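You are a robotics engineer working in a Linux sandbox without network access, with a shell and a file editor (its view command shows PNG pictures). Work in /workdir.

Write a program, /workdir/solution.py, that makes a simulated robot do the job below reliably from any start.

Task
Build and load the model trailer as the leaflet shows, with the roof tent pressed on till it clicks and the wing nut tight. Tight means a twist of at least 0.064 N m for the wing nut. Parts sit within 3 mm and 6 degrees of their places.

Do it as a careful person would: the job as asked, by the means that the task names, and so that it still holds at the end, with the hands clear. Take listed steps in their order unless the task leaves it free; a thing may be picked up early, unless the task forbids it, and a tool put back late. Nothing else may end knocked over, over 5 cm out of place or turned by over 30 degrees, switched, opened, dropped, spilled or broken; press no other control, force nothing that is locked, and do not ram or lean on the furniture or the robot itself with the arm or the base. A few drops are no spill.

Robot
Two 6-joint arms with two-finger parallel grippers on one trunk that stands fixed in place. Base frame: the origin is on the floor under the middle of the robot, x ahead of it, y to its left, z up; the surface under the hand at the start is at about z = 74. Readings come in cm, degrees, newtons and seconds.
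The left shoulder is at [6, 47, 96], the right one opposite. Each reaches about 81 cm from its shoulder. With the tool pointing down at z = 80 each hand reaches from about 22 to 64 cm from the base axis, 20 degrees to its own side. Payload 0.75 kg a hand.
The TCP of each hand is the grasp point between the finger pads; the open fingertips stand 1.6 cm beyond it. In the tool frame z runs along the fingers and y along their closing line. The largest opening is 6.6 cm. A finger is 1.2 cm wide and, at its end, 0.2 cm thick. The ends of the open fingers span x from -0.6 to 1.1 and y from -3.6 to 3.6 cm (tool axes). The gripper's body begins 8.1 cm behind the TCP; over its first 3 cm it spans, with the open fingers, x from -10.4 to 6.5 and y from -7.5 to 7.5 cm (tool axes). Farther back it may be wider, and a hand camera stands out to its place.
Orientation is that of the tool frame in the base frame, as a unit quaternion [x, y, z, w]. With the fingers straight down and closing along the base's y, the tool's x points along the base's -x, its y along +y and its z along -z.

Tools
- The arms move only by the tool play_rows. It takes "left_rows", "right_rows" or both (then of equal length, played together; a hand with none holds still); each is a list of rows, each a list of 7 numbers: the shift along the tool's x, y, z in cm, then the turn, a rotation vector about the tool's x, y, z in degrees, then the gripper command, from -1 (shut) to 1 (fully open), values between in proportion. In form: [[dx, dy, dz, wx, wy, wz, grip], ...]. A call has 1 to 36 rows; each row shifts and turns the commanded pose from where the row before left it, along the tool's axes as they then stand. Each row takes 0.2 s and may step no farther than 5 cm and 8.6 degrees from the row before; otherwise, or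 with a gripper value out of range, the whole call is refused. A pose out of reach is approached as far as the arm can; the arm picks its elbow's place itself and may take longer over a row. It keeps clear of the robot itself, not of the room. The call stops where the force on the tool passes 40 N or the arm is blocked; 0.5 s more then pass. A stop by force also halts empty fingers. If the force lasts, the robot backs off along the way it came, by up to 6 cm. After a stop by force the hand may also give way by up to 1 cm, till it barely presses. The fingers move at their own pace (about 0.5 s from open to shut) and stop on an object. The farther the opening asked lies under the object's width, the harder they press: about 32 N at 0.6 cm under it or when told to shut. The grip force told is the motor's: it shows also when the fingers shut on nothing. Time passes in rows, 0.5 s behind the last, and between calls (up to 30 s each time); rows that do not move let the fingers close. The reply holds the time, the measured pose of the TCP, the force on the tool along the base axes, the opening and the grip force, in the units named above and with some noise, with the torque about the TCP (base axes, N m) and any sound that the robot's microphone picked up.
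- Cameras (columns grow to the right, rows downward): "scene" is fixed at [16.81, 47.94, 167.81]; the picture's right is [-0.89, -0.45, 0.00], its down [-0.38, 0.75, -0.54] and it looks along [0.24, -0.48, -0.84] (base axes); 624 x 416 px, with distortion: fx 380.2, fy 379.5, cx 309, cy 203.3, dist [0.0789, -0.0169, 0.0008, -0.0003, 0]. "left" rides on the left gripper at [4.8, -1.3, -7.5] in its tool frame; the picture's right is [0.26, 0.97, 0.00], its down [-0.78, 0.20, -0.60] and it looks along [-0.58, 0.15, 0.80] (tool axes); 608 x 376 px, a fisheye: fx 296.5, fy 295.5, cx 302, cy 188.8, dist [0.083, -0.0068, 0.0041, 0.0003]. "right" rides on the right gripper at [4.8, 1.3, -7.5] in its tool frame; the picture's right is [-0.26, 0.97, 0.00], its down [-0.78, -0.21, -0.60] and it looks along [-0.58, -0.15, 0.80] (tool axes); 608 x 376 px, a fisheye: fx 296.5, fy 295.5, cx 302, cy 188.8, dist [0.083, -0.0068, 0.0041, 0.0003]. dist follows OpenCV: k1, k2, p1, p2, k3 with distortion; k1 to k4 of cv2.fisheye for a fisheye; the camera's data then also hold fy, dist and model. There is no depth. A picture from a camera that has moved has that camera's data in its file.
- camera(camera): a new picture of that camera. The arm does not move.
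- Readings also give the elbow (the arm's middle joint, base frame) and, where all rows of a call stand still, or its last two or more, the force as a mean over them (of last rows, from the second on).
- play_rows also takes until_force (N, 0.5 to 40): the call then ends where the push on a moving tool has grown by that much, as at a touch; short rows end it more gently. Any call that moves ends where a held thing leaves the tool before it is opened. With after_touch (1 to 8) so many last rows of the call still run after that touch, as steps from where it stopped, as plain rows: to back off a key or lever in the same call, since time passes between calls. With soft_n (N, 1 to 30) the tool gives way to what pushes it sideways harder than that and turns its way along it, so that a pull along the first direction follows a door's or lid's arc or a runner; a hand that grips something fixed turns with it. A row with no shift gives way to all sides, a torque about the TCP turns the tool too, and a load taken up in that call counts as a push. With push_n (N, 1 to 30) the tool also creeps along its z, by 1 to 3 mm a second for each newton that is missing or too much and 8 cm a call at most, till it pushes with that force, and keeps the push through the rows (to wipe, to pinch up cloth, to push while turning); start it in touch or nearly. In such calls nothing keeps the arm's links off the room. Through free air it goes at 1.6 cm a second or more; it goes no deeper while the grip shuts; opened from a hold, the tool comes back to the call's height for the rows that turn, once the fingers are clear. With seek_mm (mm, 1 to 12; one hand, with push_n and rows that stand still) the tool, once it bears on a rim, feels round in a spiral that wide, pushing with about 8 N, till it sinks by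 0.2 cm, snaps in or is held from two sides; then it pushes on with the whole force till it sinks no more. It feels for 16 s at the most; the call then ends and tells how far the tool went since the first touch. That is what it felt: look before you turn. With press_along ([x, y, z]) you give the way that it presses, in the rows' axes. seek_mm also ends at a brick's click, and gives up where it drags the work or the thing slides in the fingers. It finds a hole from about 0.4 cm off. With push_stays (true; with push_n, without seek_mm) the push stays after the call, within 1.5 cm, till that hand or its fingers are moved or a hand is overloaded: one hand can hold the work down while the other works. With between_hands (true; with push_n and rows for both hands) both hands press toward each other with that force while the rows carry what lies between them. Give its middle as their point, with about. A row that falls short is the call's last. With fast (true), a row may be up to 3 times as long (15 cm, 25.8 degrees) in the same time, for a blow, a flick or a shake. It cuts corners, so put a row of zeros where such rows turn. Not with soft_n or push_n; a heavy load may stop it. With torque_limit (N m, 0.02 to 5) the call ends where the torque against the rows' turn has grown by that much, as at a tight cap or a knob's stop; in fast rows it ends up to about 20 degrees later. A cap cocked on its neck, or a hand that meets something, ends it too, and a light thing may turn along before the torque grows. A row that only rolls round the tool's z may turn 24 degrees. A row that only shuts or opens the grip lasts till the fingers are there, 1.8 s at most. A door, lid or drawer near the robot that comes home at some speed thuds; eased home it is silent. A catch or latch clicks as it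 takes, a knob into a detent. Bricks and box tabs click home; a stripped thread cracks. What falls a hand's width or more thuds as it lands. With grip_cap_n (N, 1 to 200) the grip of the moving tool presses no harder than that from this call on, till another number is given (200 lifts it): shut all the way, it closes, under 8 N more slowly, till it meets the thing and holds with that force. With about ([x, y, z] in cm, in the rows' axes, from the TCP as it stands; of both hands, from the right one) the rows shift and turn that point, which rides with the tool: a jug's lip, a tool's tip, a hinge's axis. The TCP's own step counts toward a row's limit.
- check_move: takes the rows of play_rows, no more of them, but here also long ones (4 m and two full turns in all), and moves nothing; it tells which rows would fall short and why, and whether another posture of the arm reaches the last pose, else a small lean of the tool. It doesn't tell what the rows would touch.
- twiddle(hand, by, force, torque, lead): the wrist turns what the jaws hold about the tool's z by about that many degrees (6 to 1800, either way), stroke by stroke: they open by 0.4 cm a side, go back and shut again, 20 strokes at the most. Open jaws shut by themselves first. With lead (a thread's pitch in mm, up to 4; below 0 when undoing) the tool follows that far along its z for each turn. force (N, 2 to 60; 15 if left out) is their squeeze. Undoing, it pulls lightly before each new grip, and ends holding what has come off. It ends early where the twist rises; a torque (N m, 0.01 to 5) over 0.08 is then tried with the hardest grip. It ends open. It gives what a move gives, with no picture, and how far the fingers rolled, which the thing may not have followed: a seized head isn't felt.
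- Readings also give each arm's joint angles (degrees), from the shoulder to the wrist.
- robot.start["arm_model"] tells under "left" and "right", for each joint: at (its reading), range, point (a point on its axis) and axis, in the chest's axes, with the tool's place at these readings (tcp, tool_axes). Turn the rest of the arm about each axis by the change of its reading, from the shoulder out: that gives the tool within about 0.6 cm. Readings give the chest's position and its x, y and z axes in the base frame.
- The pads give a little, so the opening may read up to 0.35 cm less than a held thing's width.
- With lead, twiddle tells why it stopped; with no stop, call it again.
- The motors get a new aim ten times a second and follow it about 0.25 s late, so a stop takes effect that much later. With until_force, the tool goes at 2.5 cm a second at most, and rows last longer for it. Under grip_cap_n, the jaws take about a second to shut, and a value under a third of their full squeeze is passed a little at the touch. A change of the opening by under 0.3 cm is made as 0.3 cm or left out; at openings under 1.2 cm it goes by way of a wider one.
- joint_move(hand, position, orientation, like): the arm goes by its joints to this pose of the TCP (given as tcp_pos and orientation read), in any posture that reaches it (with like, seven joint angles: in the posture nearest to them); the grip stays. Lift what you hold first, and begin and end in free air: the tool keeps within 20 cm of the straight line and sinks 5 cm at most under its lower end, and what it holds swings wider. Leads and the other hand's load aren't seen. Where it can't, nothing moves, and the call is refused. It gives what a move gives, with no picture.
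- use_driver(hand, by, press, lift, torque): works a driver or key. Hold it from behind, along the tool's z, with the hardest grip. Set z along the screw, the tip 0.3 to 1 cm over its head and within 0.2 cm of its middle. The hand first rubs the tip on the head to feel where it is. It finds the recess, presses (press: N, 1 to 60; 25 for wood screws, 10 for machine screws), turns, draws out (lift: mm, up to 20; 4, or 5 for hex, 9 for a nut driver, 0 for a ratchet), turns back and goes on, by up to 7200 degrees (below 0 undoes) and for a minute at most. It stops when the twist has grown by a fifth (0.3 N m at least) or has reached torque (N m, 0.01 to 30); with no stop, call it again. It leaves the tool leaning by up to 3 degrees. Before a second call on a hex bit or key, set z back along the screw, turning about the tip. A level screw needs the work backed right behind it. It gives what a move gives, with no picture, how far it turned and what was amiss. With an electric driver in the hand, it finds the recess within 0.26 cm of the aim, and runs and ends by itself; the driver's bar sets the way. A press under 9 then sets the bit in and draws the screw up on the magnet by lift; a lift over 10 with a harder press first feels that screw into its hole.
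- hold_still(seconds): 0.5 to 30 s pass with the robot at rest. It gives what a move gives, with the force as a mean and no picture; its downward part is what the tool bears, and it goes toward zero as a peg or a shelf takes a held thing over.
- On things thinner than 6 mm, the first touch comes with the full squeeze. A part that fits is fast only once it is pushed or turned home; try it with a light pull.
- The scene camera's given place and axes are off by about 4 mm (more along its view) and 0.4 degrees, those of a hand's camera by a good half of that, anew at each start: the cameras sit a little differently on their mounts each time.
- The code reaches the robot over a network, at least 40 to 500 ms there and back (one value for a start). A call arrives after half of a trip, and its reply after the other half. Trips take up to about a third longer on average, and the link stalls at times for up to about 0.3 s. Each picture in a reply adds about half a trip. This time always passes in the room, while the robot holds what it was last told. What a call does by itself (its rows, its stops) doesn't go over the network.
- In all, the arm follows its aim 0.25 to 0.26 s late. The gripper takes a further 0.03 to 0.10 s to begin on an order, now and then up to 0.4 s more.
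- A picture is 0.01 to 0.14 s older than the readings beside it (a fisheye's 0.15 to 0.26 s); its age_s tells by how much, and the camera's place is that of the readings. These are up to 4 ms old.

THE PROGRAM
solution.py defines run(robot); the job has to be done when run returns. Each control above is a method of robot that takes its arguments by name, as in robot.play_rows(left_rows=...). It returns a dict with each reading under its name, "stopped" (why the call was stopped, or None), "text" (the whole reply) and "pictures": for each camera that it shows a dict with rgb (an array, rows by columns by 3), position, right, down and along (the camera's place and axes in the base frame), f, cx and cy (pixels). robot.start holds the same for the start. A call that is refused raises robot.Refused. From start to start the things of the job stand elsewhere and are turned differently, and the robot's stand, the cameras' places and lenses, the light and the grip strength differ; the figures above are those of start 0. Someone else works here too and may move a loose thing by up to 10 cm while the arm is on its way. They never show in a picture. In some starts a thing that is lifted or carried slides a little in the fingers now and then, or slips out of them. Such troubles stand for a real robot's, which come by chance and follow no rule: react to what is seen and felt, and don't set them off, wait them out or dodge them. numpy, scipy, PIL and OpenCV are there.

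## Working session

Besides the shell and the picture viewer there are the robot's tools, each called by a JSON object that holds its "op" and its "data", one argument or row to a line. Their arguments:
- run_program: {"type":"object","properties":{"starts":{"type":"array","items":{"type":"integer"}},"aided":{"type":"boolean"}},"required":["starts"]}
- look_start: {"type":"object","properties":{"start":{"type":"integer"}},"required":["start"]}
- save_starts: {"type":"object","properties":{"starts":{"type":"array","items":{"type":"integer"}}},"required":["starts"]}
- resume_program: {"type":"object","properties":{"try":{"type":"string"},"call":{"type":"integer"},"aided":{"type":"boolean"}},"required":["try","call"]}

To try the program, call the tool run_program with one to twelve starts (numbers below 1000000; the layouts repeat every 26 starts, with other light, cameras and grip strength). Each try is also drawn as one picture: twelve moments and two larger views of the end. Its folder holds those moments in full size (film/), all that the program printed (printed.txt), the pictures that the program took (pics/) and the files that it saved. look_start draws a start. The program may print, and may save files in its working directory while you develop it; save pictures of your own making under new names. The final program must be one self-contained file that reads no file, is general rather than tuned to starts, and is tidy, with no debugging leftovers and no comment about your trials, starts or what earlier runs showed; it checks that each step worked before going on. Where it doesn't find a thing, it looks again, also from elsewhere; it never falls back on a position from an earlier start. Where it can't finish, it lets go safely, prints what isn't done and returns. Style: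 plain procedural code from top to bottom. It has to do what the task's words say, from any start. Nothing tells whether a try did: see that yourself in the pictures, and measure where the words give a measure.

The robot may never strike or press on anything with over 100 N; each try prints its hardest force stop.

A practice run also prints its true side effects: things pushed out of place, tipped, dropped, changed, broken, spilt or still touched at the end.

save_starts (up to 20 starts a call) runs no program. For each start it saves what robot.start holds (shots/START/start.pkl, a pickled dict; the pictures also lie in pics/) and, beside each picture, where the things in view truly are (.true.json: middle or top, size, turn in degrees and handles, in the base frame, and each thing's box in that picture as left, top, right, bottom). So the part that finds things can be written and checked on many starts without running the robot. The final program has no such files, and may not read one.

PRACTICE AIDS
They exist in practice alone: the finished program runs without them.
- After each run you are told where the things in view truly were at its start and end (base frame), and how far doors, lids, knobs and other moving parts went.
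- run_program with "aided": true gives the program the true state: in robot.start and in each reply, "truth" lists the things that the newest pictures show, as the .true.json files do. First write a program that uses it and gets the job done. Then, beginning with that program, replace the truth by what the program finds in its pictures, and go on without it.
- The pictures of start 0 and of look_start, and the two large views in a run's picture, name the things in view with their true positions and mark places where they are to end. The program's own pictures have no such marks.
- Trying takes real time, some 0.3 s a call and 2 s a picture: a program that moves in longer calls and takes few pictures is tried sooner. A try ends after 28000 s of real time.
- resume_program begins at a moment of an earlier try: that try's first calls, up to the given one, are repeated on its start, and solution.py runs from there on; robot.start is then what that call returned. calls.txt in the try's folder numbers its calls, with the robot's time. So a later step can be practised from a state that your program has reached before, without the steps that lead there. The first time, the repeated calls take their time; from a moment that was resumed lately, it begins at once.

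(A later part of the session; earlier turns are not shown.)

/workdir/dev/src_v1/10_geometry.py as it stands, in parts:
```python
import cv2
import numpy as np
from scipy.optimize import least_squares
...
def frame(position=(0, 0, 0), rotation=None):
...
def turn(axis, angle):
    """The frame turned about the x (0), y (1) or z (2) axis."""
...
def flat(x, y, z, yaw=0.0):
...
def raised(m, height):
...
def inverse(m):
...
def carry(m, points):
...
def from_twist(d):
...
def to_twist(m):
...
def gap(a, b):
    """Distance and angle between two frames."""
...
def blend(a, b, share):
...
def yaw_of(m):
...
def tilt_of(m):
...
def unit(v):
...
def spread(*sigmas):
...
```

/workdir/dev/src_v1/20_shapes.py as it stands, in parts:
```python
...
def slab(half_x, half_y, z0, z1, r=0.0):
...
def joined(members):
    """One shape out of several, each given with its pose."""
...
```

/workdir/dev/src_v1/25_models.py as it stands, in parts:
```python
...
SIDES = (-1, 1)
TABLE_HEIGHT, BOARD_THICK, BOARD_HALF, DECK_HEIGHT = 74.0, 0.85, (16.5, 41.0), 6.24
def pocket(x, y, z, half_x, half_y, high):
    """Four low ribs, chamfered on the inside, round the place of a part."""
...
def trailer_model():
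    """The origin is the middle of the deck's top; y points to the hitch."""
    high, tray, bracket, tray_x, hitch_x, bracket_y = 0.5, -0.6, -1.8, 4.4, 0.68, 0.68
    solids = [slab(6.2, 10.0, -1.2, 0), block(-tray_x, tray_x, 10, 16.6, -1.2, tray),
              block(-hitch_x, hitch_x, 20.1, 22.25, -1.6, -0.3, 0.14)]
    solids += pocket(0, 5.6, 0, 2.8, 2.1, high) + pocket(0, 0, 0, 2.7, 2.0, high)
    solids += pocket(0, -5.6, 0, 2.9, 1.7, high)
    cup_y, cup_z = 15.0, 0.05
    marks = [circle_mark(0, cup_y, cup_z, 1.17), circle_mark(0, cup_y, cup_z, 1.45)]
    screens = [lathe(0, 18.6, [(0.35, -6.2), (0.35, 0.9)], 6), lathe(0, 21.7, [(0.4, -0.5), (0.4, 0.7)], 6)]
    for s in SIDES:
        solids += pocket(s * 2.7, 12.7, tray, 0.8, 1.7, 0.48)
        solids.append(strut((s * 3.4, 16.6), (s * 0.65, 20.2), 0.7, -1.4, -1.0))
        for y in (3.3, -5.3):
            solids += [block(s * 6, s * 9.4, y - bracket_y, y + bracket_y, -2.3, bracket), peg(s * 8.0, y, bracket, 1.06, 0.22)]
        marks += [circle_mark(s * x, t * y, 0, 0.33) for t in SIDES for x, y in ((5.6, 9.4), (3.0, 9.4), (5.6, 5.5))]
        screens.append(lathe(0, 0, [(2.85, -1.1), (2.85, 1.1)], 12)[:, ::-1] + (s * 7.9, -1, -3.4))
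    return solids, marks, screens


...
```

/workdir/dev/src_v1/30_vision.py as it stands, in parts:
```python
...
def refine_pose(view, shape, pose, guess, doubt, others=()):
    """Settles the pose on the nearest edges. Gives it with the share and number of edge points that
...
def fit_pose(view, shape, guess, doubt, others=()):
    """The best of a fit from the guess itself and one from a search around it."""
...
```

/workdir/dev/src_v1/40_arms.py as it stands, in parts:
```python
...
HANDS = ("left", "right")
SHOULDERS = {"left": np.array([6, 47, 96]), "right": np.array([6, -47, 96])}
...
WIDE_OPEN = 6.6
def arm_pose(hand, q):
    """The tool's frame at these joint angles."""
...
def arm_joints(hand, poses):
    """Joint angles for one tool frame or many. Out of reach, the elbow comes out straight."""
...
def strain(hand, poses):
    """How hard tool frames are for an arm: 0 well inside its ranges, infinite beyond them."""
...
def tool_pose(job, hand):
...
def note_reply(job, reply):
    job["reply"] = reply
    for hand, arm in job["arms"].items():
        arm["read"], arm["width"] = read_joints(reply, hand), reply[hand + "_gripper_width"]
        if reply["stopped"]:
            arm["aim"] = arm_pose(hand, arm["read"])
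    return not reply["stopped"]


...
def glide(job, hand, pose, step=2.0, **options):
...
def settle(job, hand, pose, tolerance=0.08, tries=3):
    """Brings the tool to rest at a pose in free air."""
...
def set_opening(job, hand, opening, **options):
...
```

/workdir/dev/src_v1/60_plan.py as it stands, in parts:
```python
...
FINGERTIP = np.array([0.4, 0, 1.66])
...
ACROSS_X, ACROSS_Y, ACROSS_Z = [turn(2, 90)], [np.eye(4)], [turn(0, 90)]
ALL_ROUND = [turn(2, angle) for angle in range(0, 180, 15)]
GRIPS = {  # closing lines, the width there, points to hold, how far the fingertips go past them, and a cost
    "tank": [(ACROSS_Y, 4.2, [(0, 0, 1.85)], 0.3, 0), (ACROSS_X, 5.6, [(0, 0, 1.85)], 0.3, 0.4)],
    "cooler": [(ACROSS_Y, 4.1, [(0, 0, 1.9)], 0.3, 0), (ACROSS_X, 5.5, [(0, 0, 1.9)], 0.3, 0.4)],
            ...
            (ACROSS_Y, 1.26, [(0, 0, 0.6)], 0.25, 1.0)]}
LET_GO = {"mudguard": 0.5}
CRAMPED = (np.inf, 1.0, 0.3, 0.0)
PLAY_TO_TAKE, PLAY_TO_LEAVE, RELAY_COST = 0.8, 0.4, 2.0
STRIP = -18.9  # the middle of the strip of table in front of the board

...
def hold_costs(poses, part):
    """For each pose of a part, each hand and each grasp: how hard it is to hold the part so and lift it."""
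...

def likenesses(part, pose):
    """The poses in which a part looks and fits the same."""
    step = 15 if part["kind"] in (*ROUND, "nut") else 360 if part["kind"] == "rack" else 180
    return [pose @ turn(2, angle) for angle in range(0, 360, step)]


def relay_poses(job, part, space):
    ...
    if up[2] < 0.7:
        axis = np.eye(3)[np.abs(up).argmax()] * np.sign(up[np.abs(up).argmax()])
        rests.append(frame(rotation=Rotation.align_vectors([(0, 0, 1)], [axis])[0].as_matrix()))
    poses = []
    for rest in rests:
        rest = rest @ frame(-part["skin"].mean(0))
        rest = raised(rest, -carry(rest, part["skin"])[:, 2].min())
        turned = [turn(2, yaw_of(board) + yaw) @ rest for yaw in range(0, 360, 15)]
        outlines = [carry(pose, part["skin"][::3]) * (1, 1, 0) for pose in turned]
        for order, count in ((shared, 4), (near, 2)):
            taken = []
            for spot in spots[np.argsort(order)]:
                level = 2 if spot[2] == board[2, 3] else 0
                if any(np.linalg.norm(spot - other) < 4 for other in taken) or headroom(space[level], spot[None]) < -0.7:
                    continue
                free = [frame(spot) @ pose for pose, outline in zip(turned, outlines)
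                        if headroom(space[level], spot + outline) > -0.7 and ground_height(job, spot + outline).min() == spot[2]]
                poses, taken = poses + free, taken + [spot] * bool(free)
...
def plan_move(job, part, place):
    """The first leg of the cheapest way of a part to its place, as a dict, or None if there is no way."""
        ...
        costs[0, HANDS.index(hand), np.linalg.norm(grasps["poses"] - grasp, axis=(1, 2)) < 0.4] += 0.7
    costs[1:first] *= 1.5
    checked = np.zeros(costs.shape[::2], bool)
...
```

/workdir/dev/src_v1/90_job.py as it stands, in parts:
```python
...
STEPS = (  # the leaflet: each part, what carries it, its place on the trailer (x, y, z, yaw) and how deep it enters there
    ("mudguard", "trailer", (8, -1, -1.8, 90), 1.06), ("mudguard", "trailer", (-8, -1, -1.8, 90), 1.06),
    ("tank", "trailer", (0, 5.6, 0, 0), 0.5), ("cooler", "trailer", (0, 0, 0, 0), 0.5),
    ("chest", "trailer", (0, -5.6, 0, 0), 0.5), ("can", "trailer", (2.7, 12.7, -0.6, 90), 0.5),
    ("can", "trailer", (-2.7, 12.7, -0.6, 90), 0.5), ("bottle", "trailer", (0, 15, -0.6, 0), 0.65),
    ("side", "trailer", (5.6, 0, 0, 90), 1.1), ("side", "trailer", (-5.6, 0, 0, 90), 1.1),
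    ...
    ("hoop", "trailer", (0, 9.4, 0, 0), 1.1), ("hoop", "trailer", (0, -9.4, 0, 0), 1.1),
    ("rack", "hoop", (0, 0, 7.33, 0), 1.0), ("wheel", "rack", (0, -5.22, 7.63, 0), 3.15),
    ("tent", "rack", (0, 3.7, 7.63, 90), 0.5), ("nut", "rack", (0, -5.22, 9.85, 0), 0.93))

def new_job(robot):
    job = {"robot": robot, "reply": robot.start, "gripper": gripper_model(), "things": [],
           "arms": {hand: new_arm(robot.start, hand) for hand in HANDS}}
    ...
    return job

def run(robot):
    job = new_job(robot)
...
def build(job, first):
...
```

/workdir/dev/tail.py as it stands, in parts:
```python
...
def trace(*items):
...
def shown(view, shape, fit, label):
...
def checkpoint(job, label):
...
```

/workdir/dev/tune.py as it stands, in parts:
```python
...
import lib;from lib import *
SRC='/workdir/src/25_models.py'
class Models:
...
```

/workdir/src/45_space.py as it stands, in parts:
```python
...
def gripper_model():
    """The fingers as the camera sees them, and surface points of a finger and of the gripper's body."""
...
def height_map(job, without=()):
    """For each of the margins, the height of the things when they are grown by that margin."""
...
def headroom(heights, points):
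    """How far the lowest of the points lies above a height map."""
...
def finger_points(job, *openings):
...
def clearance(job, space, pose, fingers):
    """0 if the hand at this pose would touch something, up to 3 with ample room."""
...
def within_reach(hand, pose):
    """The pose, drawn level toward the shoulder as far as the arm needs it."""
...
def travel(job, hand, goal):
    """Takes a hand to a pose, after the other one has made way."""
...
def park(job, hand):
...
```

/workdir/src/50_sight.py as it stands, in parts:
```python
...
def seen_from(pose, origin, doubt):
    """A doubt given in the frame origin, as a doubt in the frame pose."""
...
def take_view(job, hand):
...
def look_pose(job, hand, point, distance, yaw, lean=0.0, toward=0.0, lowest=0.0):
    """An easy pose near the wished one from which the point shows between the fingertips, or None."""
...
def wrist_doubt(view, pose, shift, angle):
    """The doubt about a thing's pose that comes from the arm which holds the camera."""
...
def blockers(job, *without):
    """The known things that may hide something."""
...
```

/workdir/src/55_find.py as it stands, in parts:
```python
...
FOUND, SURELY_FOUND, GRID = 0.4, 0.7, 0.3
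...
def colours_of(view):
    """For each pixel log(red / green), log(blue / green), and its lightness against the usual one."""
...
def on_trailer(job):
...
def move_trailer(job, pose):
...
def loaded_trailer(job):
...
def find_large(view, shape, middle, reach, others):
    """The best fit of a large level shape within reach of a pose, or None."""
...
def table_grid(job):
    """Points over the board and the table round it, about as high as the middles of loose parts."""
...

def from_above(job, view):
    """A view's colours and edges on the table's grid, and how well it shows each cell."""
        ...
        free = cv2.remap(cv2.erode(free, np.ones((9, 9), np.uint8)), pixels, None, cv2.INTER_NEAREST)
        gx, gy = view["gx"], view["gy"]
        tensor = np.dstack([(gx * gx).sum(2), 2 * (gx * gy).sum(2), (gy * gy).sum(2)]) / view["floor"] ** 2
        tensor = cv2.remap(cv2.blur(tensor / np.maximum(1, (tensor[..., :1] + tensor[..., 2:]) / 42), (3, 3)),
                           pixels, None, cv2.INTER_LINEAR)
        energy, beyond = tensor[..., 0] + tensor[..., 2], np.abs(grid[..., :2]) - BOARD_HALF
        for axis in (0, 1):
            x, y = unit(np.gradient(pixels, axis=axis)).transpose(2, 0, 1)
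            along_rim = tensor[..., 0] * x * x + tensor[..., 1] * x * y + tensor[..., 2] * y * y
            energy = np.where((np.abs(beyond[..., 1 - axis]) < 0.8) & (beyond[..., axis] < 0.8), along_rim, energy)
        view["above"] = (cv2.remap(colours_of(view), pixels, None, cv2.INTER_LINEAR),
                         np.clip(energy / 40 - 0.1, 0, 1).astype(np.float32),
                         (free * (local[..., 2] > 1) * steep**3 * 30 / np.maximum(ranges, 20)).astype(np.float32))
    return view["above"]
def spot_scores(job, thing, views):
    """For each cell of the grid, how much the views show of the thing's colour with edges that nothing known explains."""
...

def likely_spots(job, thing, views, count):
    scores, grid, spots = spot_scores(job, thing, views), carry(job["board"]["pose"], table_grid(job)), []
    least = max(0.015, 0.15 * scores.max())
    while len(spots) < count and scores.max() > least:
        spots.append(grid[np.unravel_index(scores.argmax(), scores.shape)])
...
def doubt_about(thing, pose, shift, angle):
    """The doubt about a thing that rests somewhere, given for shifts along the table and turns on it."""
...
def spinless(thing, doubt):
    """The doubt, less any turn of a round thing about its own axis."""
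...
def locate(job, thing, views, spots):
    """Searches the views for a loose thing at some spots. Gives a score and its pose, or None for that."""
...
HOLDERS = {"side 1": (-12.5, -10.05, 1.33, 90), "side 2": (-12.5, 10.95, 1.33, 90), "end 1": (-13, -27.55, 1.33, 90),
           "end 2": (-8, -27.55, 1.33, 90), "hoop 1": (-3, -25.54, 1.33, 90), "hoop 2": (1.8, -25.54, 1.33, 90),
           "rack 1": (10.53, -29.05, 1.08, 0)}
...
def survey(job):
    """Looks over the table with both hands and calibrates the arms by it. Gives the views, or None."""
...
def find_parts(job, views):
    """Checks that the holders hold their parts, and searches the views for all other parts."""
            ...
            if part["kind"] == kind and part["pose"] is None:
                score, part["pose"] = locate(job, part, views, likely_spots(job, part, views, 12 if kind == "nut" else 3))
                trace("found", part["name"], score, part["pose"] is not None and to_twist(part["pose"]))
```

View /workdir/v/a.png

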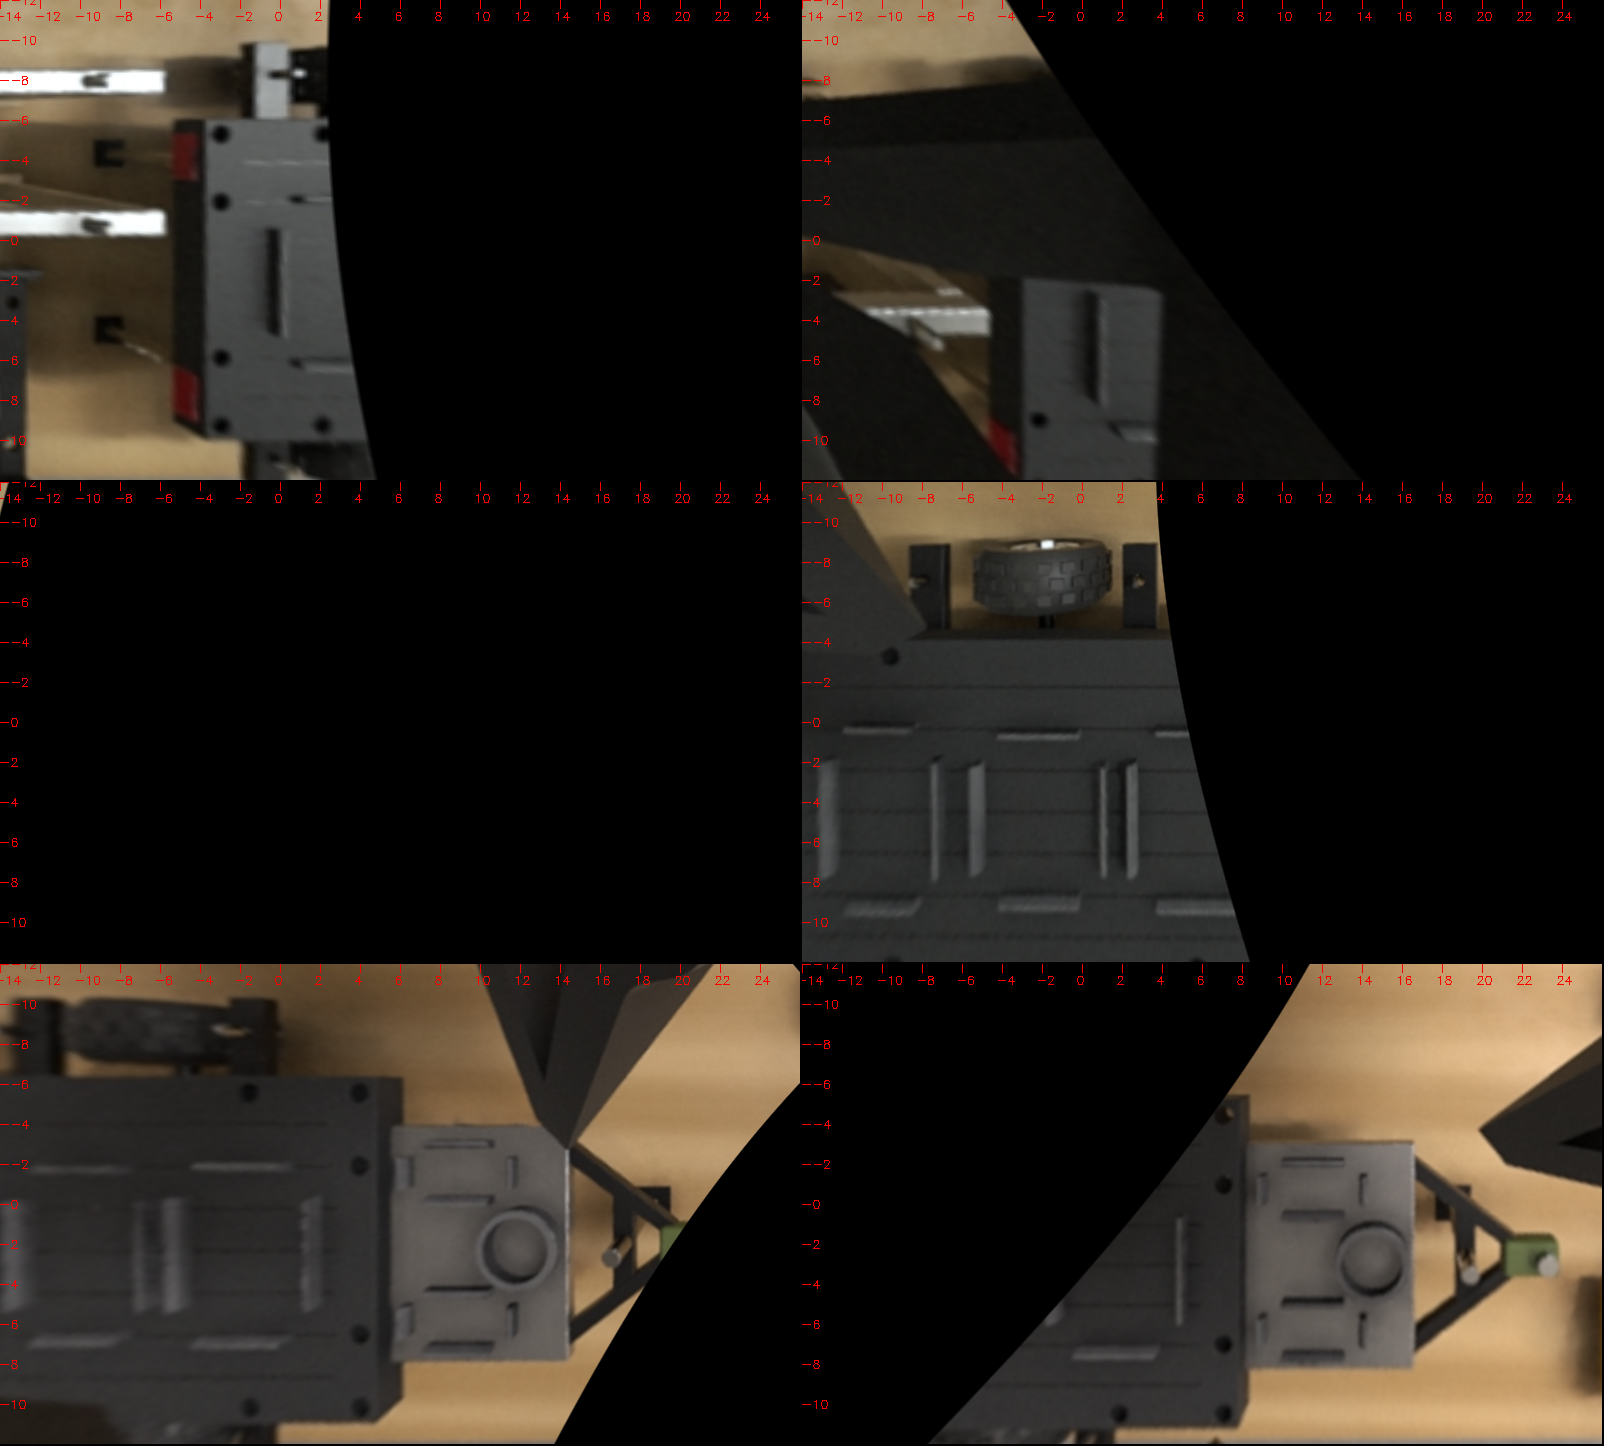

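```bash
cd /workdir; python3 - <<'E'
def sub(p,old,new):
    s=open(p).read();assert s.count(old)==1,(p,old,s.count(old));open(p,'w').write(s.replace(old,new))
p='src/25_models.py'
sub(p,'''    for s in SIDES:
        solids += pocket(s * 2.7, 12.7''','''    screens += [slab(0.75, 0.75, -6.2, -5.9) + (x, y, 0) for x, y in ((0, 18.6), (-4.4, -8.5), (4.4, -8.5))]
    for s in SIDES:
        solids += pocket(s * 2.7, 12.7''')
p='src/55_find.py'
sub(p,'''        gx, gy = view["gx"], view["gy"]
        tensor = np.dstack([(gx * gx).sum(2), 2 * (gx * gy).sum(2), (gy * gy).sum(2)]) / view["floor"] ** 2
        tensor = cv2.remap(cv2.blur(tensor / np.maximum(1, (tensor[..., :1] + tensor[..., 2:]) / 42), (3, 3)),
                           pixels, None, cv2.INTER_LINEAR)
        energy, beyond = tensor[..., 0] + tensor[..., 2], np.abs(grid[..., :2]) - BOARD_HALF
        for axis in (0, 1):
            x, y = unit(np.gradient(pixels, axis=axis)).transpose(2, 0, 1)
            along_rim = tensor[..., 0] * x * x + tensor[..., 1] * x * y + tensor[..., 2] * y * y
            energy = np.where((np.abs(beyond[..., 1 - axis]) < 0.8) & (beyond[..., axis] < 0.8), along_rim, energy)
        view["above"] = (cv2.remap(colours_of(view), pixels, None, cv2.INTER_LINEAR),
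                         np.clip(energy / 40 - 0.1, 0, 1).astype(np.float32),
''','''        view["above"] = (cv2.remap(colours_of(view), pixels, None, cv2.INTER_LINEAR), grid_edges(view, grid, pixels),
''')
sub(p,'''def from_above(job, view):''','''def grid_edges(view, grid, pixels):
    """How strong an edge shows at each cell's pixel. On the board's rim only edges that cross it count."""
    gx, gy = view["gx"] / view["floor"], view["gy"] / view["floor"]
    tensor = np.dstack([(gx * gx).sum(2), 2 * (gx * gy).sum(2), (gy * gy).sum(2)])
    tensor = cv2.blur(tensor / np.maximum(40, tensor[..., :1] + tensor[..., 2:]), (3, 3))
    xx, xy, yy = cv2.remap(tensor, pixels, None, cv2.INTER_LINEAR).transpose(2, 0, 1)
    edges, beyond = xx + yy, np.abs(grid[..., :2]) - BOARD_HALF
    for axis in (0, 1):
        x, y = unit(np.gradient(pixels, axis=axis)).transpose(2, 0, 1)
        on_rim = (np.abs(beyond[..., 1 - axis]) < 0.8) & (beyond[..., axis] < 0.8)
        edges = np.where(on_rim, xx * x * x + xy * x * y + yy * y * y, edges)
    return np.clip(1.1 * edges - 0.1, 0, 1).astype(np.float32)


def from_above(job, view):''')
sub(p,'''def likely_spots(job, thing, views, count):
    scores, grid, spots = spot_scores(job, thing, views), carry(job["board"]["pose"], table_grid(job)), []
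    least = max(0.015, 0.15 * scores.max())
''','''def likely_spots(job, thing, views):
    """The best spots for a thing. The nut, being much like wood in colour, gets more of them."""
    scores, grid, spots = spot_scores(job, thing, views), carry(job["board"]["pose"], table_grid(job)), []
    least, count = max(0.015, 0.15 * scores.max()), 12 if thing["kind"] == "nut" else 3
''')
sub(p,'likely_spots(job, part, views, 12 if kind == "nut" else 3)','likely_spots(job, part, views)')

p='src/60_plan.py'
sub(p,'''    "tank": [(ACROSS_Y, 4.2, [(0, 0, 1.85)], 0.3, 0), (ACROSS_X, 5.6, [(0, 0, 1.85)], 0.3, 0.4)],''',
'''    "trailer": [(ACROSS_Y, 1.36, [(-8.2, 3.3, -2.05)], 0.7, 0)],
    "tank": [(ACROSS_Y, 4.2, [(0, 0, 1.85)], 0.3, 0), (ACROSS_X, 5.6, [(0, 0, 1.85)], 0.3, 0.4),
             (ALL_ROUND, 1.36, [(0, 0, 3.7)], 0.15, 4.0)],''')
sub(p,'LET_GO = {"mudguard": 0.5}','LET_GO = {"mudguard": 0.5, "nut": 0.45}  # how high over its seat the hand stops lowering a part')
sub(p,'STRIP = -18.9','STRIP = -19.2')
sub(p,'''def likenesses(part, pose):''','''def seat_costs(poses, part):
    """The same for poses on the trailer, where the nut has to be held by its wings from straight above."""
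    costs, grasps = hold_costs(poses, part), part["grasps"]
    if part["kind"] == "nut":
        costs[..., (grasps["poses"][:, 2, 2] > -0.999) | (grasps["widths"] < grasps["widths"].max())] = np.inf
    return costs


def likenesses(part, pose):''')
sub(p,'''        outlines = [carry(pose, part["skin"][::3]) * (1, 1, 0) for pose in turned]''','''        outlines = [carry(pose, np.vstack([part["skin"][::3], *part["shape"]["solids"]])) * (1, 1, 0) for pose in turned]''')
sub(p,'level = 2 if spot[2] == board[2, 3] else 0','level = 2 if spot[2] == board[2, 3] else 1')
sub(p,'''    costs[1:first] *= 1.5''','''    costs[1:first] = 1.5 * seat_costs(goals, part)''')
E
cat > src/70_hands.py <<'E'
# ---------------------------------------------------------------------------------------------
# Handling: looking closely, taking a part, and putting it down.
# ---------------------------------------------------------------------------------------------
SEEN = 0.5
NUDGES = [(0, 0)] * 2 + [radius * turn(2, angle)[:2, 0] for radius, angles in
                         ((0.12, (0, 180, 90, 270)), (0, (0, 0)), (0.2, (45, 225, 135, 315))) for angle in angles]


def named(job, kind):
    return [thing for thing in job["things"] if thing["kind"] == kind]


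def held_pose(job, hand):
    return tool_pose(job, hand) @ job["arms"][hand]["hold"]


def look(job, hand):
    """A new view from a hand; what it holds is taken to be where it was in the fingers."""
    arm = job["arms"][hand]
    if arm["load"]:
        arm["load"]["pose"] = held_pose(job, hand)
    return take_view(job, hand)


def sight(job, view, part, shift, angle):
    """Refits a resting part near where it is believed to be. False if the picture doesn't show it there."""
    doubt = doubt_about(part, part["pose"], shift, angle) + wrist_doubt(view, part["pose"], 0.06, 0.15)
    fit = fit_pose(view, part["shape"], part["pose"], doubt, blockers(job, part))
    trace("   sight", part["name"], fit["match"], fit["count"], to_twist(inverse(part["pose"]) @ fit["pose"]))
    shown(view, part["shape"], fit, "sight " + part["name"])
    if fit["match"] < (FOUND if part["kind"] == "nut" else SEEN) or fit["count"] < 15:
        return False
    part["pose"] = fit["pose"]
    return True


def sight_load(job, view):
    """Refits a held part, which may have slid in the fingers. False if the picture doesn't show it."""
    arm = job["arms"][view["by"]]
    part, pose, pads = arm["load"], view["tool"] @ arm["hold"], view["tool"] @ frame(FINGERTIP)
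    best = None
    for slide in (0.15, 0.5, 1.1):
        doubt = spinless(part, seen_from(pose, pads, spread(slide, 0.06, slide, 1.2, 16 * slide, 1.2)))
        if slide < 1 or best["match"] < 0.62:
            fit = fit_pose(view, part["shape"], pose, doubt, blockers(job, part))
            best = fit if best is None or fit["match"] > best["match"] + 0.06 else best
    trace("   load", part["name"], best["match"], best["count"], to_twist(inverse(pads) @ best["pose"] @ inverse(pose) @ pads))
    shown(view, part["shape"], best, "load " + part["name"])
    if best["match"] < FOUND or best["count"] < 10:
        return False
    part["pose"], arm["hold"] = best["pose"], inverse(view["tool"]) @ best["pose"]
    return True


def level_trailer(job):
    pose = job["trailer"]["pose"]
    return flat(*pose[:2, 3], job["board"]["pose"][2, 3] + DECK_HEIGHT, yaw_of(pose))


def sight_trailer(job, view, carrier, shift):
    """Refits the trailer with all that is on it, then by the carrier alone: the things that take the next part."""
    load, pose, whole = on_trailer(job), level_trailer(job), loaded_trailer(job)
    doubt = wrist_doubt(view, pose, 0.15, 0.35) + spread(shift, shift, 0.05, 0.1, 0.1, 4 * shift)
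    fit = fit_pose(view, whole, pose, doubt, blockers(job, *load))
    trace("   trailer", fit["match"], fit["count"], to_twist(inverse(job["trailer"]["pose"]) @ fit["pose"]))
    shown(view, whole, fit, "trailer")
    if fit["match"] < SEEN or fit["count"] < 40:
        return False
    move_trailer(job, fit["pose"])
    if len(load) > 1:
        members = named(job, carrier)
        part = joined([(thing["shape"], thing["seat"]) for thing in members])
        doubt = 4 * fit["doubt"] + spread(0.05, 0.05, 0.03, 0.1, 0.1, 0.2)
        fine = refine_pose(view, part, fit["pose"], fit["pose"], doubt, blockers(job, *members))
        trace("    carrier", fine["match"], fine["count"], to_twist(inverse(fit["pose"]) @ fine["pose"]))
        if fine["match"] > SEEN:
            move_trailer(job, fine["pose"])
    return True


def nearer_hand(point):
    return min(HANDS, key=lambda hand: np.linalg.norm(point - SHOULDERS[hand]))


def views_round(job, hand, point, distance):
    """Views down onto a point from several sides."""
    arm = job["arms"][hand]
    outward = np.degrees(np.arctan2(*(point - SHOULDERS[hand])[1::-1]))
    arm["opening"] = 0 if arm["load"] else WIDE_OPEN
    for yaw in outward + np.array([-110, -20, 110]):
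        pose = look_pose(job, hand, point, distance, yaw, 25, yaw + 180)
        if pose is not None and travel(job, hand, pose):
            yield look(job, hand)


def search_trailer(job, hand):
    """Looks for the trailer round where it was last. False if it isn't found."""
    for view in views_round(job, hand, job["trailer"]["pose"][:3, 3], 30):
        fit = find_large(view, loaded_trailer(job), level_trailer(job), 10, blockers(job, *on_trailer(job)))
        if fit:
            trace("REFOUND TRAILER", to_twist(inverse(job["trailer"]["pose"]) @ fit["pose"]))
            move_trailer(job, fit["pose"])
            return True
    return False


def search(job, part):
    """Looks for a part round where it was last, then all over the table. False if it isn't found."""
    last, part["pose"], views = part["pose"], None, []
    board = job["board"]["pose"]
    points = [] if last is None else [carry(last, part["skin"].mean(0))]
    points += list(carry(board, [(-10, 32, 0), (12, 32, 0), (-8, 8, 0), (-8, -14, 0), (-6, -38, 0), (12, -20, 0)]))
    for point in points:
        point[2] = board[2, 3]
        views = views[-3:] + list(views_round(job, nearer_hand(point), point, 28))
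        score, pose = locate(job, part, views, likely_spots(job, part, views)) if views else (0, None)
        trace("SEARCH", part["name"], point, score, pose is not None and to_twist(pose))
        if score > (FOUND if part["kind"] == "nut" else SEEN):
            part["pose"] = pose
            return True
    return False


def backed(pose, distance):
    return pose @ frame((0, 0, -distance))


def backed_clear(job, space, pose, distance):
    """The pose, backed off at least so far, and farther till the wide open hand is well clear."""
    fingers = finger_points(job, WIDE_OPEN, WIDE_OPEN / 2)
    while distance < 16 and clearance(job, space, backed(pose, distance), fingers) < 3:
        distance += 1
    return backed(pose, distance)


def reachable(hand, pose):
    return within_reach(hand, pose) if strain(hand, pose) == np.inf else pose


def roomy_opening(job, space, pose, width, least):
    """An opening for a thing of this width that leaves the most room both inside and outside the fingers."""
    for play, level in ((2.0, 3), (1.4, 3), (1.2, 2), (0.9, 2), (0.7, 1)):
        opening = min(WIDE_OPEN, width + play)
        if play > least and clearance(job, space, pose, finger_points(job, opening)) >= level:
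            return opening
    return min(WIDE_OPEN, width + least)


def withdraw(job, hand, distance=7):
    """Draws the open fingers back from a thing, then opens them wide."""
    pose = tool_pose(job, hand)
    glide(job, hand, backed(pose, 2.5), 0.8)
    glide(job, hand, reachable(hand, backed_clear(job, height_map(job), pose, distance)))
    set_opening(job, hand, WIDE_OPEN)


def close_on(job, hand, pose, width):
    """Goes in to a pose and shuts the fingers. False unless they then hold something of this width."""
    arm = job["arms"][hand]
    glide(job, hand, backed(pose, 0.6), 0.7)
    if gap(tool_pose(job, hand), backed(pose, 0.6))[0] < 0.7 and settle(job, hand, pose, 0.13):
        trace("   in", to_twist(inverse(pose) @ tool_pose(job, hand)))
        opening = arm["opening"]
        if gap(tool_pose(job, hand), pose)[0] < 0.45 and set_opening(job, hand, 0) and -0.4 < arm["width"] - width < 0.25:
            trace("   shut", arm["width"], width, job["reply"][hand + "_grip_force"])
            return True
        trace("   GRASP FAILED", arm["width"], width, to_twist(inverse(pose) @ tool_pose(job, hand)))
        set_opening(job, hand, opening)
    trace("   NO GRASP", to_twist(inverse(pose) @ tool_pose(job, hand)))
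    withdraw(job, hand)
    return False


def take(job, part, move):
    """Goes to a part, looks at it and grips it. False if that didn't work; the part's pose is then what is known."""
    hand, grasp, planned = move["hand"], move["grasp"], part["pose"]
    arm, space = job["arms"][hand], height_map(job, [part["name"]])
    arm["opening"] = WIDE_OPEN
    travel(job, hand, reachable(hand, backed_clear(job, height_map(job), planned @ grasp, 7)))
    if not sight(job, look(job, hand), part, 0.35, 4):
        search(job, part)
        return False
    if np.dot(gap(planned, part["pose"]), (1, 0.1)) > 1.6:
        trace("   ELSEWHERE", part["name"])
        return False
    pose = part["pose"] @ grasp
    set_opening(job, hand, roomy_opening(job, space, pose, move["width"], PLAY_TO_TAKE - 0.1))
    inside = carry(inverse(grasp), part["skin"])
    inside = inside[(np.abs(inside[:, 0] - FINGERTIP[0]) < 1.5) & (np.abs(inside[:, 1]) < move["width"] / 2 + 0.3)]
    glide(job, hand, backed(pose, FINGERTIP[2] - inside[:, 2].min() + 0.9), 1.5)
    if not sight(job, look(job, hand), part, 0.08, 1):
        trace("   UNSEEN CLOSE", part["name"])
        withdraw(job, hand)
        if not sight(job, look(job, hand), part, 0.35, 4):
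            search(job, part)
        part["failed"].append((hand, grasp))
        return False
    if not close_on(job, hand, part["pose"] @ grasp, move["width"]):
        part["failed"].append((hand, grasp))
        return False
    slid = to_twist(inverse(tool_pose(job, hand)) @ part["pose"] @ grasp) * (1, 0, 1, 0, 1, 0)
    arm.update(load=part, hold=from_twist(slid) @ inverse(grasp), held=arm["width"], source=part["pose"])
    part["failed"] = []
    return True


def holding(job, hand):
    """Whether the hand still has its part. If not, the hand is opened."""
    arm = job["arms"][hand]
    if arm["load"] and ("left the tool" in (job["reply"]["stopped"] or "") or arm["width"] < arm["held"] - 0.3):
        trace("   LOST", arm["load"]["name"], arm["width"], arm["held"], tool_pose(job, hand)[:3, 3])
        arm["load"]["pose"], arm["load"] = held_pose(job, hand), None
        set_opening(job, hand, min(WIDE_OPEN, arm["held"] + PLAY_TO_TAKE))
    return arm["load"] is not None


def carrying_pose(job, hand, pose, height=0.0):
    """The tool's pose that brings the held part to a pose, or so high over it."""
    return reachable(hand, raised(pose, height) @ inverse(job["arms"][hand]["hold"]))


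def carry_to(job, hand, pose, height):
    """Lifts the held part straight up and takes it over a pose. False if it is lost on the way."""
    glide(job, hand, reachable(hand, raised(tool_pose(job, hand), 1.8)), 0.6, free=False)
    for _ in range(3):
        if not holding(job, hand) or travel(job, hand, carrying_pose(job, hand, pose, height)):
            break
    return holding(job, hand)


def let_go(job, hand, play):
    arm = job["arms"][hand]
    part, pose = arm["load"], tool_pose(job, hand)
    opening = roomy_opening(job, height_map(job, [part["name"]]), pose, arm["width"], play)
    part["pose"], arm["load"] = held_pose(job, hand), None
    set_opening(job, hand, min(opening, arm["width"] + 1.4))
    withdraw(job, hand)


def set_down(job, hand, pose):
    """Puts the held part down on the board or table. False if it is lost on the way."""
    part = job["arms"][hand]["load"]
    if not carry_to(job, hand, pose, 2.0):
        return False
    sight_load(job, look(job, hand))
    glide(job, hand, carrying_pose(job, hand, pose, 0.7), 0.7)
    glide(job, hand, carrying_pose(job, hand, pose, -0.15), 0.3, free=False)
    if not holding(job, hand):
        return False
    trace("   down", to_twist(inverse(pose) @ held_pose(job, hand)))
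    let_go(job, hand, PLAY_TO_TAKE)
    part["pose"] = pose
    return True


def misses(part, pose, place):
    """How far a part's lowest points lie from their places: the most sideways, and the most upward."""
    points = part["skin"]
    foot = points[points[:, 2] < points[:, 2].min() + 0.3] * ((0, 0, 1) if part["kind"] == "nut" else 1)
    miss = carry(inverse(place) @ pose, foot) - foot
    return np.linalg.norm(miss[:, :2], axis=1).max(), miss[:, 2].max()


def sight_both(job, hand, carrier, shift):
    """Looks at the held part and the trailer. False if one of them isn't seen."""
    view = look(job, hand)
    return holding(job, hand) and sight_load(job, view) and sight_trailer(job, view, carrier, shift)


def hover(job, hand, aim, height):
    """Brings the held part to rest so high over its aim, coming down afresh till it hangs true."""
    for attempt in range(5):
        if attempt:
            glide(job, hand, carrying_pose(job, hand, aim, height + 0.7), 0.7)
        settle(job, hand, carrying_pose(job, hand, aim, height), 0.07, 2)
        aside, high = misses(job["arms"][hand]["load"], held_pose(job, hand), raised(aim, height))
        if aside < 0.08 + 0.01 * attempt and abs(high) < 0.25:
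            break
    trace("  ready", attempt, aside, to_twist(inverse(aim) @ held_pose(job, hand)))


def lower_in(job, hand, seat, carrier, depth, nudge):
    """Lowers the held part into its seat, and looks whether it has gone in."""
    part, aim = job["arms"][hand]["load"], job["trailer"]["pose"] @ seat @ frame((*nudge, 0))
    left = LET_GO.get(part["kind"], 0)
    hover(job, hand, aim, depth + 0.3)
    if depth - 0.75 > left:
        glide(job, hand, carrying_pose(job, hand, aim, depth - 0.75), 0.3, free=False)
        trace("  entered", to_twist(inverse(aim) @ held_pose(job, hand)), job["reply"][hand + "_wrist_force"])
        if (inverse(aim) @ held_pose(job, hand))[2, 3] > depth - 0.3:
            return False
    glide(job, hand, carrying_pose(job, hand, aim, left - 0.15), 0.35, free=False)
    trace("  lowered", to_twist(inverse(aim) @ held_pose(job, hand)), job["reply"][hand + "_wrist_force"])
    if not sight_both(job, hand, carrier, 0.1):
        return False
    aside, high = misses(part, part["pose"], job["trailer"]["pose"] @ seat)
    trace("  in?", aside, high, to_twist(inverse(job["trailer"]["pose"] @ seat) @ part["pose"]))
    return aside < (0.25 if part["kind"] in ("tent", "nut") else 0.35) and high < max(left + 0.33, depth - 0.45)


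def press_home(job, hand):
    """Presses the held part straight down. True if it has clicked."""
    arm, down = job["arms"][hand], [float(value) for value in -tool_pose(job, hand)[2, :3]]
    play(job, hand, [arm["aim"]] * 10, push_n=25, press_along=down)
    trace("  pressed", job["snaps"], job["reply"][hand + "_wrist_force"])
    arm["aim"] = arm_pose(hand, arm["read"])
    return job["snaps"] > 0


def insert(job, hand, seat, carrier, depth):
    """Takes the held part to its seat on the trailer and lowers it in. False if it didn't go in."""
    part, trailer = job["arms"][hand]["load"], job["trailer"]
    clear = 0.15 - headroom(height_map(job, [part["name"]])[1], carry(trailer["pose"] @ seat, part["skin"]))
    clear = max(clear, depth + 0.45)
    for _ in range(2):
        if carry_to(job, hand, trailer["pose"] @ seat, clear + 1.5) and sight_both(job, hand, carrier, 0.4):
            break
        if not holding(job, hand) or not search_trailer(job, hand):
            return False
    else:
        return False
    heights, job["snaps"] = [clear] + [depth + 0.45] * int(clear > depth + 1.2), 0
    for nudge in NUDGES:
        for height in heights:
            settle(job, hand, carrying_pose(job, hand, trailer["pose"] @ seat, height), 0.1, 2)
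            if not sight_both(job, hand, carrier, 0.1):
                return False
            trace("  over", height, to_twist(inverse(trailer["pose"] @ seat) @ part["pose"]))
        entered = lower_in(job, hand, seat, carrier, depth, nudge)
        if part["kind"] == "tent" and (entered or job["snaps"]):
            entered = press_home(job, hand)
        if entered or not holding(job, hand):
            return holding(job, hand)
        trace("  MISSED", part["name"])
        glide(job, hand, carrying_pose(job, hand, trailer["pose"] @ seat, depth + 0.7), 0.5, free=False)
        heights = [depth + 0.5]
    return False
E
cat > src/80_steps.py <<'E'
# ---------------------------------------------------------------------------------------------
# The steps of the job.
# ---------------------------------------------------------------------------------------------
STANDS = [(x, y, yaw) for x in (0, -3, -4.3, -5.2, -6.4) for y in (0, -1, -2, -3.5, -5) for yaw in (10, 5, 0, -10, -20)]
WINGS, WINGS_FREE, WINGS_GRIP = 3.02, 4.2, frame((0, 0, 2.36)) @ turn(2, 90) @ turn(1, 180)
AMPLE_TWIST = 0.13


def reach_costs(job, stands, steps):
    """How hard the places of some steps are to reach with the trailer at each stand."""
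    total = np.zeros(len(stands))
    for kind, _, place, _ in steps:
        costs = seat_costs(stands @ flat(*place), named(job, kind)[0]).min(2)
        total += np.minimum(9, costs[:, 1] if kind + " 1" in HOLDERS else costs.min(1))
    return total


def best_stand(job, home, steps, later):
    """The free pose near home in which the trailer is easiest to work on, or None if it may stay where it is."""
    here, points = level_trailer(job), job["trailer"]["skin"]
    stands = np.array([here] + [frame((x, y, 0)) @ home @ turn(2, yaw) for x, y, yaw in STANDS])
    costs = reach_costs(job, stands, steps) + 0.3 * reach_costs(job, stands, later)
    costs[1:] += [0.8 + 0.02 * abs(yaw) + 0.5 * (np.hypot(x, y) > 4.8) for x, y, yaw in STANDS]
    space = height_map(job, [thing["name"] for thing in on_trailer(job)])
    shadow = points * (1, 1, 0) + (0, 0, 2.5 - DECK_HEIGHT)
    for k in np.argsort(costs):
        way = [blend(here, stands[k], share) for share in (1, 0.7, 0.4)]
        if k == 0 or all(headroom(space[2], carry(raised(pose, 0.8), points)) > 0
                         and headroom(space[3], carry(pose, shadow)) > 0 for pose in way):
            trace("stand", k and STANDS[k - 1], costs[k], costs[0])
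            return stands[k] if k else None


def trailer_grasp(job, stand):
    """A hand, its grasp in the trailer's frame and the width there: at a bracket, later at the near side panel."""
    panels = [thing for thing in named(job, "side") if thing["seat"] is not None and thing["seat"][0, 3] < 0]
    handle = panels[0] if panels else job["trailer"]
    grasps, space = handle["grasps"], height_map(job, [handle["name"]])
    costs = hold_costs([handle["pose"], stand @ handle["seat"]], handle).sum(0)[1] - grasps["costs"] / 2
    for k in np.argsort(costs)[:np.isfinite(costs).sum()]:
        if clearance(job, space, handle["pose"] @ grasps["poses"][k], finger_points(job, grasps["widths"][k] + 0.9)) > 1:
            return "right", handle["seat"] @ grasps["poses"][k], grasps["widths"][k]
    return None


def draw_trailer(job, stand):
    """Slides the trailer over the board to a stand."""
    trailer = job["trailer"]
    for attempt in range(4):
        distance, angle = gap(level_trailer(job), stand)
        grip = trailer_grasp(job, stand)
        trace("DRAW", distance, angle, to_twist(inverse(stand) @ trailer["pose"]), grip and grip[1][:3, 3], grip and 180 - tilt_of(grip[1]))
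        if grip is None or (distance < 0.6 + 0.2 * attempt and angle < 3 + attempt):
            return
        hand, grasp, width = grip
        job["arms"][hand]["opening"] = WIDE_OPEN
        travel(job, hand, reachable(hand, backed_clear(job, height_map(job), trailer["pose"] @ grasp, 9)))
        if not sight_trailer(job, look(job, hand), "trailer", 0.4):
            search_trailer(job, hand)
            continue
        set_opening(job, hand, width + 0.9)
        glide(job, hand, backed(trailer["pose"] @ grasp, 3.2), 1.5)
        if not (sight_trailer(job, look(job, hand), "trailer", 0.1) and close_on(job, hand, trailer["pose"] @ grasp, width)):
            continue
        hold = inverse(tool_pose(job, hand)) @ level_trailer(job)
        goal = stand @ inverse(hold)
        glide(job, hand, goal, 0.7, free=False)
        short = (goal @ inverse(tool_pose(job, hand)) @ stand)
        trace("  short", to_twist(inverse(stand) @ tool_pose(job, hand) @ hold), job["reply"][hand + "_wrist_force"])
        if gap(short, stand)[0] < 1.5:
            glide(job, hand, flat(*short[:2, 3], stand[2, 3], yaw_of(short)) @ inverse(hold), 0.7, free=False)
        trace("  drawn", to_twist(inverse(stand) @ tool_pose(job, hand) @ hold), job["arms"][hand]["width"], job["reply"][hand + "_wrist_force"])
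        move_trailer(job, tool_pose(job, hand) @ hold)
        glide(job, hand, tool_pose(job, hand), free=False)
        set_opening(job, hand, width + 0.8)
        withdraw(job, hand, 10)
        if not sight_trailer(job, look(job, hand), "trailer", 0.8):
            search_trailer(job, hand)


def roll(job, hand, angle, step, **options):
    """Rolls the tool about its own axis. False if that was stopped."""
    aim, count = job["arms"][hand]["aim"], int(abs(angle) / step) + 1
    return play(job, hand, [aim @ turn(2, angle * (k + 1) / count) for k in range(count)], **options)


def tighten(job, hand, friction):
    """Turns the nut on by small steps. True once its twist is ample, or it pries the fingers round."""
    arm, twists = job["arms"][hand], []
    for _ in range(14):
        play(job, hand, [arm["aim"] @ turn(2, 1.5)] * 3)
        twists.append(job["reply"][hand + "_torque"][2] - friction)
        trace("  twist", twists[-1], arm["width"], arm["read"][5])
        if len(twists) > 1 and (np.mean(twists[-2:]) > AMPLE_TWIST or arm["width"] < arm["held"] - 0.06):
            return True
    return False


def screw_down(job, hand, place):
    """Runs the held nut down the stud by half turns and tightens it. False if it doesn't come tight."""
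    arm, trailer = job["arms"][hand], job["trailer"]
    nut, frictions, tight = arm["load"], [], False
    roll(job, hand, 150 - arm["read"][5], 8)
    for _ in range(18):
        nut["pose"], arm["load"] = held_pose(job, hand), None
        frictions.append(job["reply"][hand + "_torque"][2])
        set_opening(job, hand, WINGS_FREE)
        if tight:
            break
        half_turns = np.floor((arm["read"][5] + 150) / 180)
        roll(job, hand, -180 * half_turns, 8)
        view = look(job, hand)
        sight_trailer(job, view, "rack", 0.1)
        seen = sight(job, view, nut, 0.12, 3)
        local = inverse(trailer["pose"] @ place) @ nut["pose"]
        trace("  stroke", seen, local[:3, 3], arm["read"][5], frictions[-1], job["reply"]["time"])
        if np.hypot(*local[:2, 3]) > 0.45 or not -0.4 < local[2, 3] < 1.1:
            break
        axis = trailer["pose"] @ place @ flat(*local[:2, 3] / 2, np.clip(local[2, 3], 0.05, 0.6), yaw_of(local))
        grasp = min((axis @ turn(2, flip) @ WINGS_GRIP for flip in (0, 180)), key=lambda pose: gap(pose, view["tool"])[1])
        settle(job, hand, grasp, 0.1, 2)
        set_opening(job, hand, 0)
        trace("   regrip", arm["width"], to_twist(inverse(grasp) @ tool_pose(job, hand)))
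        if abs(arm["width"] - WINGS) > 0.35:
            set_opening(job, hand, WINGS_FREE)
            break
        arm.update(hold=inverse(tool_pose(job, hand)) @ axis, held=arm["width"])
        if not roll(job, hand, 150 - arm["read"][5], 6, torque_limit=0.06):
            tight = tighten(job, hand, np.clip(np.median(frictions), 0, 0.1))
    withdraw(job, hand)
    return tight


def seated(job, hand, part, seat, carrier):
    """Looks whether a part that the hand has just left sits at its seat, and notes it if so."""
    trailer = job["trailer"]
    for view in chain([look(job, hand)], views_round(job, hand, carry(trailer["pose"], seat[:3, 3]), 17)):
        if not sight_trailer(job, view, carrier, 0.2):
            continue
        part["pose"] = trailer["pose"] @ seat
        if not sight(job, view, part, 0.15, 2):
            continue
        aside, high = misses(part, part["pose"], trailer["pose"] @ seat)
        trace("  seated?", aside, high, to_twist(inverse(trailer["pose"] @ seat) @ part["pose"]))
        if aside < 0.28 and high < 0.28:
            part["seat"] = seat
        if part["seat"] is not None or max(aside, high) > 0.45:
            break
    return part["seat"] is not None


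def fit_part(job, kind, carrier, place, depth):
    """Brings a part of this kind to its place. False if that can't be done."""
    trailer, place = job["trailer"], flat(*place)
    loose = [part for part in named(job, kind) if part["seat"] is None]
    part = min(loose, key=lambda part: np.inf if part["pose"] is None else gap(part["pose"], trailer["pose"] @ place)[0])
    for _ in range(10):
        if part["pose"] is None and not search(job, part):
            return False
        move = plan_move(job, part, level_trailer(job) @ place)
        if move is None:
            trace("NO PLAN", part["name"])
            return False
        hand, arm = move["hand"], job["arms"][move["hand"]]
        seat = raised(inverse(level_trailer(job)) @ move["goal"], -LET_GO.get(kind, 0))
        trace("MOVE", part["name"], hand, move["last"], move["cost"], move["width"], "lean", 180 - tilt_of(part["pose"] @ move["grasp"]), 180 - tilt_of(move["goal"] @ move["grasp"]), move["grasp"][:3, 3], move["goal"][:3, 3], job["reply"]["time"])
        if not take(job, part, move):
            continue
        if not move["last"]:
            if not set_down(job, hand, move["goal"]):
                search(job, part)
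            continue
        if kind == "nut":
            seat = min(likenesses(part, place), key=lambda seat: abs(arm_joints(hand, trailer["pose"] @ seat @ move["grasp"])[5] + 135))
        if not insert(job, hand, seat, carrier, depth):
            trace("INSERT FAILED")
            if not (holding(job, hand) and set_down(job, hand, arm["source"])):
                search(job, part)
            part["failed"].append((hand, move["grasp"]))
            continue
        if kind != "nut":
            let_go(job, hand, PLAY_TO_LEAVE)
        elif screw_down(job, hand, place):
            seat = place @ turn(2, yaw_of(inverse(trailer["pose"] @ place) @ part["pose"]))
        else:
            continue
        if seated(job, hand, part, seat, carrier):
            return True
        trace("NOT SEATED")
    return False
E
python3 - <<'E'
def sub(p,old,new):
    s=open(p).read();assert s.count(old)==1,(p,old,s.count(old));open(p,'w').write(s.replace(old,new))
sub('src/10_geometry.py','import cv2\n','from itertools import chain\n\nimport cv2\n')
sub('src/40_arms.py','''    job["reply"] = reply
''','''    job["reply"] = reply
    job["snaps"] += "snap" in reply["text"] or "click" in reply["text"]
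''')
p='src/90_job.py'
sub(p,'''("wheel", "rack", (0, -5.22, 7.63, 0), 3.15),
    ("tent", "rack", (0, 3.7, 7.63, 90), 0.5), ("nut", "rack", (0, -5.22, 9.85, 0), 0.93))''','''("wheel", "rack", (0, -5.22, 7.75, 0), 3.03),
    ("tent", "rack", (0, 3.7, 7.8, 90), 0.35), ("nut", "rack", (0, -5.22, 10.0, 0), 0.78))
STAGES = {0: 1, 1: 10, 10: 14, 14: 18}  # the steps before which the trailer may be drawn, and the next such step''')
sub(p,'"gripper": gripper_model(), "things": [],','"gripper": gripper_model(), "things": [], "snaps": 0,')
s=open(p).read()
s=s[:s.index('def run(robot):')]+'''def build(job):
    """Takes the steps in their order, till one of them can't be done."""
    for number, step in enumerate(STEPS):
        if number < len(on_trailer(job)) - 1:
            continue
        checkpoint(job, number)
        if number in STAGES:
            stand = best_stand(job, job["home"], STEPS[number:STAGES[number]], STEPS[STAGES[number]:])
            if stand is not None:
                draw_trailer(job, stand)
        if not fit_part(job, *step):
            return
    checkpoint(job, len(STEPS))


def finish(job):
    """Puts back what is still held, takes both hands away and tells what is left undone."""
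    for hand, arm in job["arms"].items():
        if holding(job, hand):
            set_down(job, hand, arm["source"])
        arm["opening"] = WIDE_OPEN
        park(job, hand)
    left = [kind for kind, *_ in STEPS[len(on_trailer(job)) - 1:]]
    print("Not done: " + ", ".join(left) if left else "The trailer is built: the tent clicked and the wing nut is tight.")


def run(robot):
    job = new_job(robot)
    try:
        views = survey(job) or survey(job)
        if views:
            find_parts(job, views)
            views.clear()
            job["home"] = job["trailer"]["pose"]
            build(job)
    except robot.Refused as refusal:
        print("A move was refused:", refusal)
    finish(job)
'''
open(p,'w').write(s)
E
python3 build.py; grep -h "heard" runs/013_start7/trace.txt runs/014*/trace.txt | cut -c1-200 | head; python3 - <<'E'
import pickle,glob,re,collections
c=collections.Counter()
for f in glob.glob('/workdir/runs/01[3-9]*/log.pkl'):
    with open(f,'rb') as h:
        while True:
            try: e=pickle.load(h)
            except EOFError: break
            for l in e[2]['text'].split('\n'):
                if not l.startswith(('left_','right_','chest','time')): c[re.sub(r'[-\d.]+','#',l)[:150]]+=1
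for k,v in c.most_common(30): print(v,k)
E
```

```text
2162 lines
2122 right joints allow a turn about the tool's z of: [#, #]
681 taken
408 left joints allow a turn about the tool's z of: [#, #]
150 every row is in reach
50 the right tool went since the first touch: [#, #, #]
30 stopped in row # (right hand): it sank and bears again, or is held from two sides; the commanded pose is now the measured one
28 right hand out of reach, approached as far as the arm can: row # (row #: the arm would meet the robot's body; short by # cm and # degrees)
21 right hand would fall short: row # (row #: joint # at its end (# is at the shoulder); short by # cm and # degrees; another posture of the arm reaches 
21 right hand would fall short: row # (row #: the arm would meet the robot's body; short by # cm and # degrees; no clear posture reaches the last pose fr
7 right hand would fall short: row # (row #: joint # at its end (# is at the shoulder); short by # cm and # degrees; no clear posture reaches the last p
1 stopped in row # (right hand): the torque grew by the amount asked; the commanded pose is now the measured one
1 heard: snap
```

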